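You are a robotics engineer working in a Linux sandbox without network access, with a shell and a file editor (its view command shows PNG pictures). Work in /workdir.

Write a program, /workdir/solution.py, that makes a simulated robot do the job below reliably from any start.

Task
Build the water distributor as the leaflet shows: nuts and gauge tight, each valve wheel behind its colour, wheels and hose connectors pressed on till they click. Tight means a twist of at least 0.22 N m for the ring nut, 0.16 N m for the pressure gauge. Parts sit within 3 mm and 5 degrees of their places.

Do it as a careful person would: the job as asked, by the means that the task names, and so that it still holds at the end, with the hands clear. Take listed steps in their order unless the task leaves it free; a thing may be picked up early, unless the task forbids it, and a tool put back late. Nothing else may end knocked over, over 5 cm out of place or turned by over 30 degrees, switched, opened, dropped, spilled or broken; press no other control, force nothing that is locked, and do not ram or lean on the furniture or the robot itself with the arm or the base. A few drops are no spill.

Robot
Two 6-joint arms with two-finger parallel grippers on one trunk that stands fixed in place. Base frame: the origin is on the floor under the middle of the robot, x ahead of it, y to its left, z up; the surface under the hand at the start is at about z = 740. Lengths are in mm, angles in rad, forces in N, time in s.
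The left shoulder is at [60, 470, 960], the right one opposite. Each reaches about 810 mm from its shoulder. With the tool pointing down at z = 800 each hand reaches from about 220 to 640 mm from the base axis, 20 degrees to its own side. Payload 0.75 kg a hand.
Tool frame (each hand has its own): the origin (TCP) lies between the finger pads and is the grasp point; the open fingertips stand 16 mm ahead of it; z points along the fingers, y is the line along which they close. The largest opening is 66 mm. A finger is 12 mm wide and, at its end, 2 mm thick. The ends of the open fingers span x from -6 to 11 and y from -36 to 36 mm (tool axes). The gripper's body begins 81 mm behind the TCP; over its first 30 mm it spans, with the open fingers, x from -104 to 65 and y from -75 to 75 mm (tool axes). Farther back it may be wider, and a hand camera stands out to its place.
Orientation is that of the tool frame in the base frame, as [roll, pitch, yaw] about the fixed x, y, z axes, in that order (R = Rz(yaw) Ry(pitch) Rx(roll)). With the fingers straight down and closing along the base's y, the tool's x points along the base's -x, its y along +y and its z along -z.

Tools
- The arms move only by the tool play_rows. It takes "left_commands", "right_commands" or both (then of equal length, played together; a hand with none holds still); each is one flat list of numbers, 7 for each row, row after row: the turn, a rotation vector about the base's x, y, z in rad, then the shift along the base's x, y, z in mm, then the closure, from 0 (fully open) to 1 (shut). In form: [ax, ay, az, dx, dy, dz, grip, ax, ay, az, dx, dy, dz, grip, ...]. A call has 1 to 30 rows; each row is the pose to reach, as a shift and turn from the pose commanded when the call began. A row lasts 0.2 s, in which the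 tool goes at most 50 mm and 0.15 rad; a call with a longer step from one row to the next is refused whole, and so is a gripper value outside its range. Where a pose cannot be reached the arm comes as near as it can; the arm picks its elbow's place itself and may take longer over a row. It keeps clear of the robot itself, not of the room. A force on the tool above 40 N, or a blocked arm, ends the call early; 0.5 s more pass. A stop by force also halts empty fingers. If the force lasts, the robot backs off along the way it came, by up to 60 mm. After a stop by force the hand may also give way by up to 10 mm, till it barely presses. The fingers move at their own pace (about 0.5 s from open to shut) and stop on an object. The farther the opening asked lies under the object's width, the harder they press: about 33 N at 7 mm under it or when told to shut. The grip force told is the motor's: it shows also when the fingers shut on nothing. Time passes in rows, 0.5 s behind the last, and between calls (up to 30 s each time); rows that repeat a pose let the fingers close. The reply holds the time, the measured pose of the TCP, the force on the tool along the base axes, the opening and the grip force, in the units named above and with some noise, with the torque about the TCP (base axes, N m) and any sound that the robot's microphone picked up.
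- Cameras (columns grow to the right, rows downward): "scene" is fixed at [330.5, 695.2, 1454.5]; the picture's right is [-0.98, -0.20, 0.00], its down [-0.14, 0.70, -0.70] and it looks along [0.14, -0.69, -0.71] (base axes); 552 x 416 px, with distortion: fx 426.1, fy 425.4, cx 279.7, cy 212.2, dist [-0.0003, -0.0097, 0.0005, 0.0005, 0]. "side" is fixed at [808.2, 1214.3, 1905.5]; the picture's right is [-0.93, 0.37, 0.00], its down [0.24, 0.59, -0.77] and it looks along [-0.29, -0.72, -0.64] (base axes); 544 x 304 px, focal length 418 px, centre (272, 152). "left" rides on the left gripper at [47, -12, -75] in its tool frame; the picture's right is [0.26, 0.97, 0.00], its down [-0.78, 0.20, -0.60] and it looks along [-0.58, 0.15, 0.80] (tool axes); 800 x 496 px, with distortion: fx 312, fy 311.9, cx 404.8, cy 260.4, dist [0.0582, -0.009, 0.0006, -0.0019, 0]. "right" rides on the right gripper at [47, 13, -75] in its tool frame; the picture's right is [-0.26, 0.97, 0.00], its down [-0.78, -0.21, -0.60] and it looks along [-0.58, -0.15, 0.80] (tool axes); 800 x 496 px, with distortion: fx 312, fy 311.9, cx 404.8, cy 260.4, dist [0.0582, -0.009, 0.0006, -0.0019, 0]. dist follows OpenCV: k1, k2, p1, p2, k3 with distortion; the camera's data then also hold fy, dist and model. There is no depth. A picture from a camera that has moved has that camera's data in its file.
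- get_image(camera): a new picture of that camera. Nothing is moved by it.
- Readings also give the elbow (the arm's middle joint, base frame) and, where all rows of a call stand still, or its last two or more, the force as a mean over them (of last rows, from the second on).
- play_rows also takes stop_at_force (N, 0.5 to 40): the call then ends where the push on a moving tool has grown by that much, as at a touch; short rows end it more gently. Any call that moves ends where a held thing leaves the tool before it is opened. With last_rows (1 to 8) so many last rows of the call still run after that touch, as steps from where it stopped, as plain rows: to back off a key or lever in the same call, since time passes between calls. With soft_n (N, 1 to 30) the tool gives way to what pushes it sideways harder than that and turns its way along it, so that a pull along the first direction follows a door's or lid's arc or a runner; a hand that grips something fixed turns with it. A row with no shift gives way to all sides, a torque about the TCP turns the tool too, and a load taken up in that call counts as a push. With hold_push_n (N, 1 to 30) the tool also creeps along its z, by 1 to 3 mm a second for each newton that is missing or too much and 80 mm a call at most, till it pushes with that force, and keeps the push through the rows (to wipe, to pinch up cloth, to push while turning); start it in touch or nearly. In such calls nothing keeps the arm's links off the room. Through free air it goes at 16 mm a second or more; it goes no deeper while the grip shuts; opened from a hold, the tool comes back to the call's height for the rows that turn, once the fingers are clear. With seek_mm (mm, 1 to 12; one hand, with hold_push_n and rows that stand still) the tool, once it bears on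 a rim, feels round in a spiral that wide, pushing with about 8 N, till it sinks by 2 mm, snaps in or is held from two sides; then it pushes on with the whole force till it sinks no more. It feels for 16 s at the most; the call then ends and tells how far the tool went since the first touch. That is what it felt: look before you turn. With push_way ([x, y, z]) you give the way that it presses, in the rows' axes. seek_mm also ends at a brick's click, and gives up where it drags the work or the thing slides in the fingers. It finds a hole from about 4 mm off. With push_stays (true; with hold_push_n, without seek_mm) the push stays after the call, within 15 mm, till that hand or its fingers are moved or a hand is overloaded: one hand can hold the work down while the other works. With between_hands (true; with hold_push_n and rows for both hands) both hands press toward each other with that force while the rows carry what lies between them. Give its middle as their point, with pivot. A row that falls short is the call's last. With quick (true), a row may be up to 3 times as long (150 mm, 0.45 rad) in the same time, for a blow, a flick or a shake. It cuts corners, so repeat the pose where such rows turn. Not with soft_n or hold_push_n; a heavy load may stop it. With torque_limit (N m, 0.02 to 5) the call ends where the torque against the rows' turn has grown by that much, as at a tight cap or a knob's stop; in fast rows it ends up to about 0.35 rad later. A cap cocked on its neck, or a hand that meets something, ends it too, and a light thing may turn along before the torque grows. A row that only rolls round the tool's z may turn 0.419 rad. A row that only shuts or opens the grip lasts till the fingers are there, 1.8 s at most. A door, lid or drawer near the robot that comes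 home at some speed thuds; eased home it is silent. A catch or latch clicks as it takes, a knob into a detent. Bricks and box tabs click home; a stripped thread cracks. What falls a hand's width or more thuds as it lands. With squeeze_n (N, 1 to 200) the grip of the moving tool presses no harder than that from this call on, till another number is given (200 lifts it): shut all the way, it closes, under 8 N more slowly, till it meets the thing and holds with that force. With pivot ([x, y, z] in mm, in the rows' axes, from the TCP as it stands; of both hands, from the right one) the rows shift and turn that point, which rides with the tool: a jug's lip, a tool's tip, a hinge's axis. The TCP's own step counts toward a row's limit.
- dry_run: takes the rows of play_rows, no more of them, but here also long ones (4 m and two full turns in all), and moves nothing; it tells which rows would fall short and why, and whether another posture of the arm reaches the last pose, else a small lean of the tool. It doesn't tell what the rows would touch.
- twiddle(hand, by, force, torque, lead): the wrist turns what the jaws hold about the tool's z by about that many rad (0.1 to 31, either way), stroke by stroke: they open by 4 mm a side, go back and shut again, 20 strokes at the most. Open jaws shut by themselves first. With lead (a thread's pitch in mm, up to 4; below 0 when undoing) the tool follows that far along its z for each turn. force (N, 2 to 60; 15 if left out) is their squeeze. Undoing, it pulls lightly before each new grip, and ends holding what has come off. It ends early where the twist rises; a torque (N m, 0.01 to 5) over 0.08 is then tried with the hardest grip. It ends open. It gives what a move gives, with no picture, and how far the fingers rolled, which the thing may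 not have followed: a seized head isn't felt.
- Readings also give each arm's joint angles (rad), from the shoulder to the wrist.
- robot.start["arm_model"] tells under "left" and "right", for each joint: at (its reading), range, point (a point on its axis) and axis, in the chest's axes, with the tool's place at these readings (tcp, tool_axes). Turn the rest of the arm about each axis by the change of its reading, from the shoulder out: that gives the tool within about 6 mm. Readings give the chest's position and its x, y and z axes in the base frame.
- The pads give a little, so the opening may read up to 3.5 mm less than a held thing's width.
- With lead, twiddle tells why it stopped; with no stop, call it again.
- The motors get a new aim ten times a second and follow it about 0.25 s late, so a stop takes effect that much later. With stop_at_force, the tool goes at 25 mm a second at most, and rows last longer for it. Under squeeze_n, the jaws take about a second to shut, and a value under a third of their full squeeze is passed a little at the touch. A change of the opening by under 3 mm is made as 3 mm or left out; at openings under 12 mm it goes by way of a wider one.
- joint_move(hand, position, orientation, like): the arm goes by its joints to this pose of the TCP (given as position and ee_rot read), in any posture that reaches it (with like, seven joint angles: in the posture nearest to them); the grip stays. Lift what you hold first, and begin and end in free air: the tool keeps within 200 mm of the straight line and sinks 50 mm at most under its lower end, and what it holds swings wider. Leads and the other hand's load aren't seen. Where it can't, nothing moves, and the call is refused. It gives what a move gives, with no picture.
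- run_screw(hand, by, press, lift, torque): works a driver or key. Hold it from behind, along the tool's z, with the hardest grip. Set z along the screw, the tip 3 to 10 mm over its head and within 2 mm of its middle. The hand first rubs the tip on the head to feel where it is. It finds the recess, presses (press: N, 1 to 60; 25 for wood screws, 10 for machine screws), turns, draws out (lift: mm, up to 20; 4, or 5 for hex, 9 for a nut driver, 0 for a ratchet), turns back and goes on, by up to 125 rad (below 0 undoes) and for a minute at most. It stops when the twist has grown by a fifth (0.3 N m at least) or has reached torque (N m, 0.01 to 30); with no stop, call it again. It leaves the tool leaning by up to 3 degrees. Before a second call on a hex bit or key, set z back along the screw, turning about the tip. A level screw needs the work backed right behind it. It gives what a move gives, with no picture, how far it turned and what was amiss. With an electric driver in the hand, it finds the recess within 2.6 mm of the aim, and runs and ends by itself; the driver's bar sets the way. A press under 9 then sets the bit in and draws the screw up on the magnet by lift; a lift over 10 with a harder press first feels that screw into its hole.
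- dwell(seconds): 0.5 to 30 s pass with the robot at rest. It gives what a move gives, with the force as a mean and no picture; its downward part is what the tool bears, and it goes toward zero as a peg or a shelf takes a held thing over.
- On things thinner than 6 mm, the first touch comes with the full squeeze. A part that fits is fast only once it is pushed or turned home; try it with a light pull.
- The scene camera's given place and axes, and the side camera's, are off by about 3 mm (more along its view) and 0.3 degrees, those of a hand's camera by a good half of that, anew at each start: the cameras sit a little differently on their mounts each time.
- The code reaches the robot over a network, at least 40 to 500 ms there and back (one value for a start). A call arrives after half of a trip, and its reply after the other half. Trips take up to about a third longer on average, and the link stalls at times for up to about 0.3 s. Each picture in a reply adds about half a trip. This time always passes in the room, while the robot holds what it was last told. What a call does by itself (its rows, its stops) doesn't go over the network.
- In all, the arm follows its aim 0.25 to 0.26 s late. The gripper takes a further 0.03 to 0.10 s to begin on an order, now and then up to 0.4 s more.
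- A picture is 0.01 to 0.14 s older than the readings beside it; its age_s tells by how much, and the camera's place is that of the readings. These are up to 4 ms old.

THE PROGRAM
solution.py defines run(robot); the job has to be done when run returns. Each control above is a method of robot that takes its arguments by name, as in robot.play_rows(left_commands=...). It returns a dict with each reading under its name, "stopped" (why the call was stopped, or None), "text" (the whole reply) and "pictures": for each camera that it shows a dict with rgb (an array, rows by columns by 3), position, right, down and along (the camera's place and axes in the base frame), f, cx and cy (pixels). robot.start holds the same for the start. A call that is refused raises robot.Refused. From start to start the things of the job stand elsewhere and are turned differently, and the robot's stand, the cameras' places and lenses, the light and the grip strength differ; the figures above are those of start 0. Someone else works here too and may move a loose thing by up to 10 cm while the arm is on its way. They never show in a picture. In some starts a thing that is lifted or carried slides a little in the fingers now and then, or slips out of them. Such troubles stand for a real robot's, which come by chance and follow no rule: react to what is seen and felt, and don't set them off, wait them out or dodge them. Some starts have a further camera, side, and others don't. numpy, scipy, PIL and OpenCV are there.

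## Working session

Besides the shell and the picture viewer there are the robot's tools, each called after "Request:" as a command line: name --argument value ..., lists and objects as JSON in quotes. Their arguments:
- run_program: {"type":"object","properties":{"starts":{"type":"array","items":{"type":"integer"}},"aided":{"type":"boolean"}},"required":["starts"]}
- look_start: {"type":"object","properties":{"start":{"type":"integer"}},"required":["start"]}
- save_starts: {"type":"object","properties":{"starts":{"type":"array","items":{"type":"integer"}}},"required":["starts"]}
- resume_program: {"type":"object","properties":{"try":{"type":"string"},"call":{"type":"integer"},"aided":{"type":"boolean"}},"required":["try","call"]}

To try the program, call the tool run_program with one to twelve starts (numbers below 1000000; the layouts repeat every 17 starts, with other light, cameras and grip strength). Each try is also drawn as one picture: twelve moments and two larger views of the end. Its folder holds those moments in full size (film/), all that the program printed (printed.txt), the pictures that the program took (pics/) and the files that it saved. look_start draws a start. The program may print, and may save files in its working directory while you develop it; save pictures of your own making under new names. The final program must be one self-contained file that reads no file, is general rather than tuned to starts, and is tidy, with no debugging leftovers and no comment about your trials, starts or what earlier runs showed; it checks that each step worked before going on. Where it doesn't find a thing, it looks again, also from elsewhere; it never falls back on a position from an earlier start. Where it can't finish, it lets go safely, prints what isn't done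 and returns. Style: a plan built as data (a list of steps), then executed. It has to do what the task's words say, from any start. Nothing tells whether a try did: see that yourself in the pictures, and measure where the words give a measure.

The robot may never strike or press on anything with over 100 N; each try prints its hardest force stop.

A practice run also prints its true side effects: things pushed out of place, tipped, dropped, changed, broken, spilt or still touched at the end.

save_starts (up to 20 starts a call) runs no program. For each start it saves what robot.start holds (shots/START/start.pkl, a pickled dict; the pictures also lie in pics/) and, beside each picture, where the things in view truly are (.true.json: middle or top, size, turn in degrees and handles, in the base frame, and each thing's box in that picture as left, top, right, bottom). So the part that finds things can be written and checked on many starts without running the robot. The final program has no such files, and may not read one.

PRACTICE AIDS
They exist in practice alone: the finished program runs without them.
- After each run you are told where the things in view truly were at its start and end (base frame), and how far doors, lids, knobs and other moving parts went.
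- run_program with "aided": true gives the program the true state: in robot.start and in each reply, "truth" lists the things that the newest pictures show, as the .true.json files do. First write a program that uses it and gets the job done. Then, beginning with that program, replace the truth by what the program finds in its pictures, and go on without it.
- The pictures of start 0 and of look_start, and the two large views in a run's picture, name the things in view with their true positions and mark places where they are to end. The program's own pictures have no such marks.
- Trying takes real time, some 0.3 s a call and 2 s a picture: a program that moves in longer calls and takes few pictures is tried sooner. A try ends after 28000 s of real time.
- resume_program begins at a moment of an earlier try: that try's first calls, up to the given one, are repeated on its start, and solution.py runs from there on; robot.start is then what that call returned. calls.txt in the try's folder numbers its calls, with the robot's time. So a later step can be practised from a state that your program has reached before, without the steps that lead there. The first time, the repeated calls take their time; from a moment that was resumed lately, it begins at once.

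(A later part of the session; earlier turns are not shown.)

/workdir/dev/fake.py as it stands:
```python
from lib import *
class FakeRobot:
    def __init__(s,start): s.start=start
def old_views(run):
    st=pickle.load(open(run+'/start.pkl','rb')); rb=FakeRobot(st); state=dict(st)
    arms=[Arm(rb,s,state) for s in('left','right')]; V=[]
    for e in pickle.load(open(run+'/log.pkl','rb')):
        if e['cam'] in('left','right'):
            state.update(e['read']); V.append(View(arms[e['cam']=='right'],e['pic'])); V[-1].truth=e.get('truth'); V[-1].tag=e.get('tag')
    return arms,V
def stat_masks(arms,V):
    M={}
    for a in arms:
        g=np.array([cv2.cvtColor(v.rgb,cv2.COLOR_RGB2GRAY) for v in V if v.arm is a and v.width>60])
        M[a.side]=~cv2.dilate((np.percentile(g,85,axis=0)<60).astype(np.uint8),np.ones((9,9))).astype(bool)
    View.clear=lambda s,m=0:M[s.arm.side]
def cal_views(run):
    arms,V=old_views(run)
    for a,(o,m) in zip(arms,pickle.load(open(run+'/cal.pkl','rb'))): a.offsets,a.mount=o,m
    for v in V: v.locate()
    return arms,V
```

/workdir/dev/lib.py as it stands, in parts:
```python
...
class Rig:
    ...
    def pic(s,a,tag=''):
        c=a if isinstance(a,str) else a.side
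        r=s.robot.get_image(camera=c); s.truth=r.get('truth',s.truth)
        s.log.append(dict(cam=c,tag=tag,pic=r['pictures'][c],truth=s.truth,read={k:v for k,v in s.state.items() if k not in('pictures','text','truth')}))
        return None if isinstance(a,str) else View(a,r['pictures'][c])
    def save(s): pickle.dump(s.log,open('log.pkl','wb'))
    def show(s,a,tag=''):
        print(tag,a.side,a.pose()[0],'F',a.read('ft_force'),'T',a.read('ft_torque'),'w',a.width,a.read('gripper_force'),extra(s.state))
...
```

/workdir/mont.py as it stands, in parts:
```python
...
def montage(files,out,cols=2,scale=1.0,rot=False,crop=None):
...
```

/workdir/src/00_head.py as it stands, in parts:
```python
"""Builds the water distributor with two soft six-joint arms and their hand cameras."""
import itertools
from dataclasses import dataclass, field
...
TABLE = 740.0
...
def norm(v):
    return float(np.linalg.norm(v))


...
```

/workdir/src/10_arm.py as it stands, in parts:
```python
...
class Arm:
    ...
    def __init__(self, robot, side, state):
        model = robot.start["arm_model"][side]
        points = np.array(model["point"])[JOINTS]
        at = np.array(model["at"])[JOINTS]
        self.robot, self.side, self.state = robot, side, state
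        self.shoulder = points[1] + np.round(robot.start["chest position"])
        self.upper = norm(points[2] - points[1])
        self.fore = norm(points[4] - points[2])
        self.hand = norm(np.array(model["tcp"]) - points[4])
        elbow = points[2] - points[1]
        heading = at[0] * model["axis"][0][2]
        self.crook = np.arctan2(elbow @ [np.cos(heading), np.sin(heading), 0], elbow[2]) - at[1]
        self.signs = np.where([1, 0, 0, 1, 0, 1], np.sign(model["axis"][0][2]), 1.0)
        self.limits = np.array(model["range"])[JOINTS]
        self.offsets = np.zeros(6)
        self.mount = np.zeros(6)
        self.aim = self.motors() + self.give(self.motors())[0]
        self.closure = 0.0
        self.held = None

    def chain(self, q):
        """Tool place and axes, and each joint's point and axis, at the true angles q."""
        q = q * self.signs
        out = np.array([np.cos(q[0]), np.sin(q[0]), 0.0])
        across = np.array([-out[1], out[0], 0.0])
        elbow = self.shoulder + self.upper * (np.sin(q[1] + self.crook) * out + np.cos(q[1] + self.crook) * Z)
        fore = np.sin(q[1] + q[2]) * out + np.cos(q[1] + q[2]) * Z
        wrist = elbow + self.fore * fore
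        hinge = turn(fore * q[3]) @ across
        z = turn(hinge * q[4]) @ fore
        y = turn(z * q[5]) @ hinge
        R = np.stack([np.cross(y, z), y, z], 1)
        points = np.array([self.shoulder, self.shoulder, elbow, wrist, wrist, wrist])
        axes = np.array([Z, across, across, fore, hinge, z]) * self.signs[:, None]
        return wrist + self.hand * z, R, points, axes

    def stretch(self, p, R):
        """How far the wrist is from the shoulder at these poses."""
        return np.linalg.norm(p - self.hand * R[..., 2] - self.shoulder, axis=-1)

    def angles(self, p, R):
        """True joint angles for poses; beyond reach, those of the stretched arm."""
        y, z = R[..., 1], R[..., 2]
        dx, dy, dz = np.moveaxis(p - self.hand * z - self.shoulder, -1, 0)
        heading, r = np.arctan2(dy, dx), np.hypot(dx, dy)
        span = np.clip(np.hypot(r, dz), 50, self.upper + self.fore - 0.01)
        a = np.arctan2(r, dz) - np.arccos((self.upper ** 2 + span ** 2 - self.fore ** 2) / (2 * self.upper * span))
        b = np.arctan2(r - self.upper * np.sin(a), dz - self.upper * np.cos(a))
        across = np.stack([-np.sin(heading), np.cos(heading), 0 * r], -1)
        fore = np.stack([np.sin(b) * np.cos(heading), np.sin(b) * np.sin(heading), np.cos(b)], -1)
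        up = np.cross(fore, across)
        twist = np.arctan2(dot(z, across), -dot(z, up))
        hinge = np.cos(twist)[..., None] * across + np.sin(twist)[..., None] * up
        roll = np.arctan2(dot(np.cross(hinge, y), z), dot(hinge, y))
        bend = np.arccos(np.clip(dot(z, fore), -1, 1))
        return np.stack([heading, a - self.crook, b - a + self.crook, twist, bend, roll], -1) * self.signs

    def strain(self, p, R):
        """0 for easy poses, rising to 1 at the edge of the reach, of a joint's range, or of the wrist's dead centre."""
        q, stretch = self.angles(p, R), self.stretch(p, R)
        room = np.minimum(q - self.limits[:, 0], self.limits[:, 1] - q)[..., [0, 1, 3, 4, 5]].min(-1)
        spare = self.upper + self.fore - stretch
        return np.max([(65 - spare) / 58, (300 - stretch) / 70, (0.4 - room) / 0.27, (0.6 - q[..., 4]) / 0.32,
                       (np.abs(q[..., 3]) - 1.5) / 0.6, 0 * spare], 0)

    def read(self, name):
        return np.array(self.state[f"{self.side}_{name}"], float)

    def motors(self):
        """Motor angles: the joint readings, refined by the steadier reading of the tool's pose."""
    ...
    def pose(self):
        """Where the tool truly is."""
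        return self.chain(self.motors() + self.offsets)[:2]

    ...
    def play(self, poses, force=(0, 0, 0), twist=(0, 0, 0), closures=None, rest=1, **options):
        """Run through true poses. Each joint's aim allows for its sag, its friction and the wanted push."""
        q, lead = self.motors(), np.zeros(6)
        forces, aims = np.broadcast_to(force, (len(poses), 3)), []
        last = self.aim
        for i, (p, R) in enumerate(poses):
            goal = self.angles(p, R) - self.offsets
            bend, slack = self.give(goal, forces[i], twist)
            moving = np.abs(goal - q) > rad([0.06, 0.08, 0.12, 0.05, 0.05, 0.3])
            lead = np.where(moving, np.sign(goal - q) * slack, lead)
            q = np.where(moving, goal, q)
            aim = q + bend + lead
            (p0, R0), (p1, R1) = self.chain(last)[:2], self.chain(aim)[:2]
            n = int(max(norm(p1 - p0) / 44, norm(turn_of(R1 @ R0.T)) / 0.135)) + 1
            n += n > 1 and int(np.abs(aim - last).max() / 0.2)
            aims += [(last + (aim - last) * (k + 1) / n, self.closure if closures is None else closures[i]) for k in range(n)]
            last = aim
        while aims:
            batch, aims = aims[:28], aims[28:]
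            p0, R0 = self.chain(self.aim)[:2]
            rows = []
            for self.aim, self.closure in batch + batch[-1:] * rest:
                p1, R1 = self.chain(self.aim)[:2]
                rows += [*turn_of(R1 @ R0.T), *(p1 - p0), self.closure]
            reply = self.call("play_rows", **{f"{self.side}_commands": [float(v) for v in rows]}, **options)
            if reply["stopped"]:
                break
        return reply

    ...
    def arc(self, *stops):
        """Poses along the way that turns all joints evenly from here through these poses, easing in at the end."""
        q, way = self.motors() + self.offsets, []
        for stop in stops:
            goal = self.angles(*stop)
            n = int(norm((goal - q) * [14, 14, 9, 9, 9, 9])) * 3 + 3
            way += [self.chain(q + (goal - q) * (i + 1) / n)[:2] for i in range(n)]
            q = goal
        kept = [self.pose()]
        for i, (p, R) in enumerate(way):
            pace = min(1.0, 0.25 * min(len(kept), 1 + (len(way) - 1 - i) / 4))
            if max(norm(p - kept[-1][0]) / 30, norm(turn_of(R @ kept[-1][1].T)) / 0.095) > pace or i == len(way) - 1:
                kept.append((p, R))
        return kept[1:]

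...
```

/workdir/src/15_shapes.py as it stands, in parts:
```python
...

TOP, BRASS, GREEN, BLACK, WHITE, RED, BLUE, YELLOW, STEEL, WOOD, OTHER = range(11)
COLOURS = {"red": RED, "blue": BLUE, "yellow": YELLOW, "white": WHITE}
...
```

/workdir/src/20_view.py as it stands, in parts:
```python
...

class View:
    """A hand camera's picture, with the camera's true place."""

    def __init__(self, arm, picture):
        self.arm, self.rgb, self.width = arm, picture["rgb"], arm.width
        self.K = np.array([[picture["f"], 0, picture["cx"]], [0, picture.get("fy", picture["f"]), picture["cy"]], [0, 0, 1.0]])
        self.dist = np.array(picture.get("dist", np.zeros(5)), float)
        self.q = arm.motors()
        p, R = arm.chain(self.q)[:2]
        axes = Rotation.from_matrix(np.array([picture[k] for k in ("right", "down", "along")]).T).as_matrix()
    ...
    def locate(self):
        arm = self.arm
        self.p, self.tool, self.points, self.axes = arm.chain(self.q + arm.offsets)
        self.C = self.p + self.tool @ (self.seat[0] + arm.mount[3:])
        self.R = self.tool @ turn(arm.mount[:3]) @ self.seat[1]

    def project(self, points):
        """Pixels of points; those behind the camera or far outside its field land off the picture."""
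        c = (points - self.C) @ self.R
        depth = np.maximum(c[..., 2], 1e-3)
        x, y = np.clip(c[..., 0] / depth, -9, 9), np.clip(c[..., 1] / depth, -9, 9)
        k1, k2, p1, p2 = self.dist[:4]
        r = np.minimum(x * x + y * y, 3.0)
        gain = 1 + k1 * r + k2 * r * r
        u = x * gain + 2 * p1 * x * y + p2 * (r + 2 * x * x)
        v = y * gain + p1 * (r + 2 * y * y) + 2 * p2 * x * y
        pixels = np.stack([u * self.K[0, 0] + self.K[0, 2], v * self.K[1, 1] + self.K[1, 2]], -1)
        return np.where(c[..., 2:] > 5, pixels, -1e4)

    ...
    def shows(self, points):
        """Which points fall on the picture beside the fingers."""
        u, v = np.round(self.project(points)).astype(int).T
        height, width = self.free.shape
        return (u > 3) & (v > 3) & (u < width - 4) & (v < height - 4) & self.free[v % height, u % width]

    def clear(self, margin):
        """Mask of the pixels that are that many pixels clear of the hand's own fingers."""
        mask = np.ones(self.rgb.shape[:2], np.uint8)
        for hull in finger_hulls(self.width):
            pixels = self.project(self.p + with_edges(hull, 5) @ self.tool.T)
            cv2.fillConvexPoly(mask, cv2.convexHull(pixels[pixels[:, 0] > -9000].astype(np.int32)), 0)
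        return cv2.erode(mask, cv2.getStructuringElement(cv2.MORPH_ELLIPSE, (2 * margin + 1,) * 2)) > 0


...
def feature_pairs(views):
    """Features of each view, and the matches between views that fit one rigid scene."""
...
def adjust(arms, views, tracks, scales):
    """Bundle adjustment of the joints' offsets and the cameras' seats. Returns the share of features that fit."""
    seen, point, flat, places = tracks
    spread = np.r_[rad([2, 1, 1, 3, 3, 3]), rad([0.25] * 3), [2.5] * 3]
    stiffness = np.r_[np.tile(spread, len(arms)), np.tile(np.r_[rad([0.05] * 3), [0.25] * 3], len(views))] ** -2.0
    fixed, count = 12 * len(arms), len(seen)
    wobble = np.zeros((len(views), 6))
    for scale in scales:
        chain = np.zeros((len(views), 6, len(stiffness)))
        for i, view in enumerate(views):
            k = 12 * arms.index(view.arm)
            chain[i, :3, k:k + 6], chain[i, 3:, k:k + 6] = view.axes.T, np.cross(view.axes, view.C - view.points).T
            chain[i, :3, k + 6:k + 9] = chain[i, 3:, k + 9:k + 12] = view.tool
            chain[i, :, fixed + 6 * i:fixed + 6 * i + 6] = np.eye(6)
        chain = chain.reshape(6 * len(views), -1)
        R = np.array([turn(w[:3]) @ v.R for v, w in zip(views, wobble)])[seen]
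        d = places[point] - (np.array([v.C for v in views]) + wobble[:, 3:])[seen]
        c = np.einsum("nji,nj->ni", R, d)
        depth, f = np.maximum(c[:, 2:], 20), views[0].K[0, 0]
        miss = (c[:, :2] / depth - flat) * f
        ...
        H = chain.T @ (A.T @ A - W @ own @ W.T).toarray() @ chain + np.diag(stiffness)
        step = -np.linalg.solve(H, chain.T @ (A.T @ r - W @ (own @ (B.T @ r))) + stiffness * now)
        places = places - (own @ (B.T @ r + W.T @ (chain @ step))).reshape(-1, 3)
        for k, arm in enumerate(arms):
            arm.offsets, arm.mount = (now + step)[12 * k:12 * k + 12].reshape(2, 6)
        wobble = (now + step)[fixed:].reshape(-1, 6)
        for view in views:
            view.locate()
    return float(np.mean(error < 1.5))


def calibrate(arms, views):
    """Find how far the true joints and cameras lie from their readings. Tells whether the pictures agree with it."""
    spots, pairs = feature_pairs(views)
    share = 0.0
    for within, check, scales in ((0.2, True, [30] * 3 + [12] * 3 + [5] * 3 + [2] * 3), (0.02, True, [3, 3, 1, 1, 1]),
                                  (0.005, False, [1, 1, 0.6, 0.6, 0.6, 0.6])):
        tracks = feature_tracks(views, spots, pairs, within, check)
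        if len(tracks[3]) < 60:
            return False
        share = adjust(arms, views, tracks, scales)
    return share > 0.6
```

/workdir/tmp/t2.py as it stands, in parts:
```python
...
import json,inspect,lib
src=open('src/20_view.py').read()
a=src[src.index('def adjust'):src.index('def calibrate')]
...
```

View /workdir/tmp/a.png

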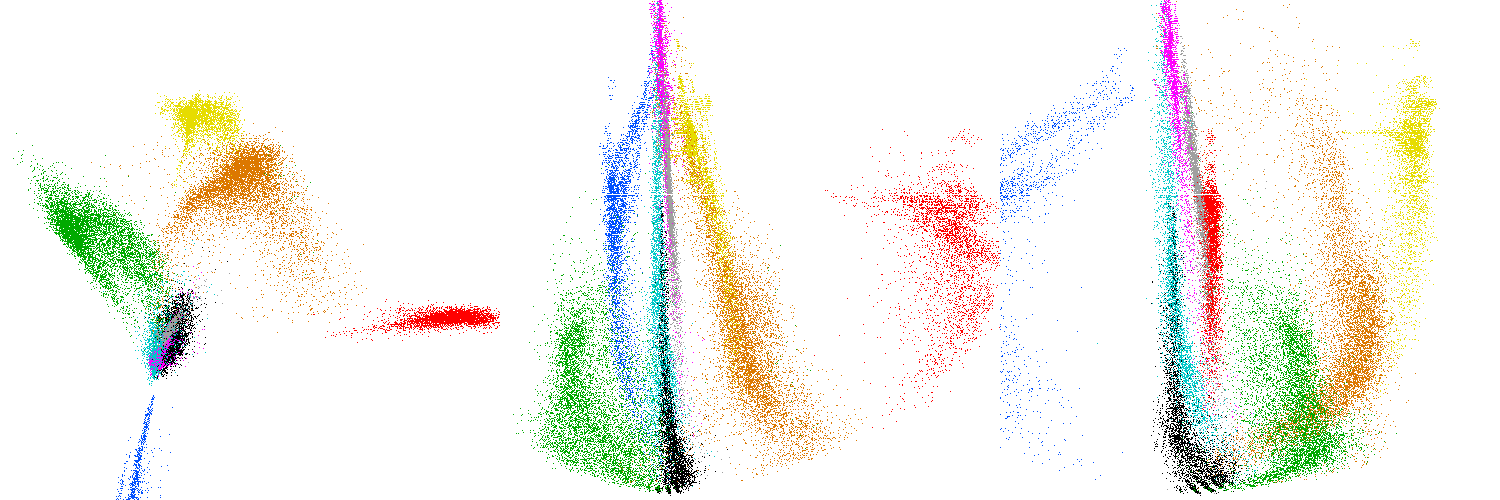

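```bash
cd /workdir && python3 - <<'E'
s=open('src/10_arm.py').read()
s=s.replace('''        self.mount = np.zeros(6)
''','''        self.mount = np.zeros(6)
        self.stand = np.zeros(3), np.eye(3)
        self.tint = np.array([190.0, 180.0, 160.0])
''')
s=s.replace('''"""Tool place and axes, and each joint's point and axis, at the true angles q."""''','''"""Tool place and axes, and each joint's point and axis, as the robot reckons them from the angles q."""''')
a=s.index('    def stretch(self'); b=s.index('        heading, r = np.arctan2(dy, dx)')
s=s[:a]+'''    def place(self, q):
        """Where the tool truly is at the motor angles q."""
        (p, R), (shift, tilt) = self.chain(q + self.offsets)[:2], self.stand
        return tilt @ p + shift, tilt @ R

    def wrist(self, p, R):
        """Where the wrist is at true poses, seen from the shoulder."""
        return (p - self.hand * R[..., 2] - self.stand[0]) @ self.stand[1] - self.shoulder

    def angles(self, p, R):
        """Motor angles for true poses; beyond reach, those of the stretched arm."""
        y, z = R[..., 1] @ self.stand[1], R[..., 2] @ self.stand[1]
        dx, dy, dz = np.moveaxis(self.wrist(p, R), -1, 0)
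'''+s[b:]
s=s.replace("twist, bend, roll], -1) * self.signs\n","twist, bend, roll], -1) * self.signs - self.offsets\n")
s=s.replace("q, stretch = self.angles(p, R), self.stretch(p, R)","q, stretch = self.angles(p, R), np.linalg.norm(self.wrist(p, R), axis=-1)")
s=s.replace('''        """Where the tool truly is."""
        return self.chain(self.motors() + self.offsets)[:2]''','''        return self.place(self.motors())''')
s=s.replace("goal = self.angles(p, R) - self.offsets","goal = self.angles(p, R)")
s=s.replace("q, way = self.motors() + self.offsets, []","q, way = self.motors(), []").replace("way += [self.chain(q + (goal - q) * (i + 1) / n)[:2] for i in range(n)]","way += [self.place(q + (goal - q) * (i + 1) / n) for i in range(n)]")
open('src/10_arm.py','w').write(s)
s=open('src/20_view.py').read()
s=s.replace("self.p, self.tool, self.points, self.axes = arm.chain(self.q + arm.offsets)","self.p, self.tool = arm.place(self.q)")
s=s.replace("""            k = 12 * arms.index(view.arm)
            chain[i, :3, k:k + 6], chain[i, 3:, k:k + 6] = view.axes.T, np.cross(view.axes, view.C - view.points).T""","""            k, (points, axes) = 12 * arms.index(view.arm), view.arm.chain(view.q + view.arm.offsets)[2:]
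            chain[i, :3, k:k + 6], chain[i, 3:, k:k + 6] = axes.T, np.cross(axes, view.C - points).T""")
s=s.replace('''class View:
    """A hand camera''','''LOOKS = {TOP: [0.0, 0.0, 1.0, 0.012, 0.012, 0.26], BRASS: [0.145, 0.2, 0.6, 0.05, 0.045, 0.33], GREEN: [-0.15, 0.125, 0.3, 0.06, 0.045, 0.18],
         BLACK: [0.0, -0.035, 0.14, 0.02, 0.025, 0.14], WHITE: [-0.016, -0.03, 1.4, 0.012, 0.013, 0.2], RED: [0.53, 0.01, 0.85, 0.09, 0.025, 0.22],
         BLUE: [-0.1, -0.31, 0.9, 0.025, 0.07, 0.27], YELLOW: [0.05, 0.3, 1.15, 0.03, 0.025, 0.17], STEEL: [-0.02, -0.042, 0.7, 0.013, 0.014, 0.25],
         WOOD: [0.065, 0.095, 1.0, 0.02, 0.025, 0.25], OTHER: [0.12, 0.02, 0.5, 0.06, 0.03, 0.3]}


def stuff_of(colours):
    """The likeliest stuff for colours that are given as shares of the table's. LOOKS: redness, yellowness, lightness, their spreads."""
    r, g, b = np.moveaxis(colours.astype(np.float32), -1, 0)
    light, total = np.maximum(np.maximum(r, g), b), r + g + b + 0.25
    traits = (r - g) / total, (g - b) / total + 0.025 * (light - 1), light
    odds = [np.prod(look[3:]) * (1 + sum(((t - m) / s) ** 2 for t, m, s in zip(traits, look, look[3:])) / 5) ** 4 for look in LOOKS.values()]
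    return np.array(list(LOOKS), np.uint8)[np.argmin(odds, 0)]


class View:
    """A hand camera''')
s=s.replace('''    def project(self, points):''','''    @functools.cached_property
    def stuff(self):
        """What each pixel shows, at half size."""
        return stuff_of(cv2.GaussianBlur(self.rgb, (0, 0), 0.9)[::2, ::2] / self.arm.tint)

    def stuff_at(self, points):
        """What the picture shows at these points; HIDDEN where it does not show them."""
        u, v = np.moveaxis(np.round(self.project(points)).astype(int), -1, 0)
        height, width = self.free.shape
        inside = (u > 3) & (v > 3) & (u < width - 4) & (v < height - 4)
        u, v = u * inside, v * inside
        return np.where(inside & self.free[v, u], self.stuff[v // 2, u // 2], HIDDEN)

    def project(self, points):''')
a=s.index('        """Which points fall on the picture beside'); b=s.index('    def clear(self')
s=s[:a]+'''        return self.stuff_at(points) != HIDDEN

'''+s[b:]
s=s.replace('''    """Bundle adjustment of the joints' offsets and the cameras' seats. Returns the share of features that fit."""''','''    """Bundle adjustment of the joints' offsets and the cameras' seats. Returns the share of features that fit, and the good points."""''')
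s=s.replace("    return float(np.mean(error < 1.5))","    return float(np.mean(error < 1.5)), places[np.bincount(point, error < 1.0) >= 3]")
s=s.replace('''Tells whether the pictures agree with it."""
    spots, pairs = feature_pairs(views)
    share = 0.0
''','''Returns the points seen, or None if it failed."""
    spots, pairs = feature_pairs(views)
''').replace("            return False\n        share = adjust(arms, views, tracks, scales)\n    return share > 0.6","            return None\n        share, points = adjust(arms, views, tracks, scales)\n    return points if share > 0.6 else None")
s+='''def table_tint(views):
    """The table's colour in these pictures of one camera."""
    points = np.stack(np.broadcast_arrays(*np.mgrid[330:640:8, -400:400:8], TABLE), -1).reshape(-1, 3)
    colours = []
    for view in views:
        u, v = np.round(view.project(points)).astype(int).T
        inside = (u > 0) & (v > 0) & (u < view.rgb.shape[1]) & (v < view.rgb.shape[0])
        colours.append(view.rgb[v[inside], u[inside]][view.free[v[inside], u[inside]]])
    colours = np.vstack(colours).astype(float)
    colours = colours[colours.sum(1) > np.percentile(colours.sum(1), 25)]
    return np.median(colours / colours[:, 1:2], 0) * np.median(colours[:, 1])


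'''
open('src/20_view.py','w').write(s)
s=open('src/15_shapes.py').read()
s=s.replace("WOOD, OTHER = range(11)","WOOD, OTHER, HIDDEN = range(12)")
open('src/15_shapes.py','w').write(s)
s=open('src/00_head.py').read()
s=s.replace("import itertools","import functools\nimport itertools")
open('src/00_head.py','w').write(s)
s=open('dev/fake.py').read()
s=s.replace("    for v in V: v.locate()\n","    for v in V: v.locate()\n    for a in arms: a.tint=table_tint([v for v in V if v.arm is a])\n")
s+='''
PAL=np.array([(170,190,200),(0,120,220),(0,150,0),(0,0,0),(255,255,255),(0,0,255),(255,80,0),(0,255,255),(200,200,0),(150,150,255),(120,0,120),(60,60,60)],np.uint8)
def labels(v): return PAL[np.where(v.free[::2,::2],v.stuff,HIDDEN)][::-1,::-1]
sys.path.insert(0,'/workdir'); from mont import montage
'''
open('dev/fake.py','w').write(s)
E
cat > tmp/t.py <<'E'
import sys; sys.path.insert(0,'/workdir/dev')
from fake import *
ims=[]
for run,ix in (('runs/029_start4',(4,12,17,20)),('runs/030_start0',(4,12,17,20)),('runs/030_start7',(4,12,17,20)),('runs/030_start3',(4,12,17,20))):
    arms,V=cal_views(run); print(arms[0].tint,arms[1].tint); t=time.time()
    ims+=[labels(V[i]) for i in ix]; print(time.time()-t)
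montage(ims,'tmp/a.png',4)
E
python3 tmp/t.py
```

```text
[185.1  169.   139.97] [208.88 187.   157.37]
0.06957650184631348
[199.89 198.   184.99] [201.   205.   196.34]
0.04705214500427246
[205.9  188.   165.57] [178.51 169.   153.01]
0.043473005294799805
[195.37 184.   159.76] [183.79 174.   150.1 ]
0.04099297523498535
```

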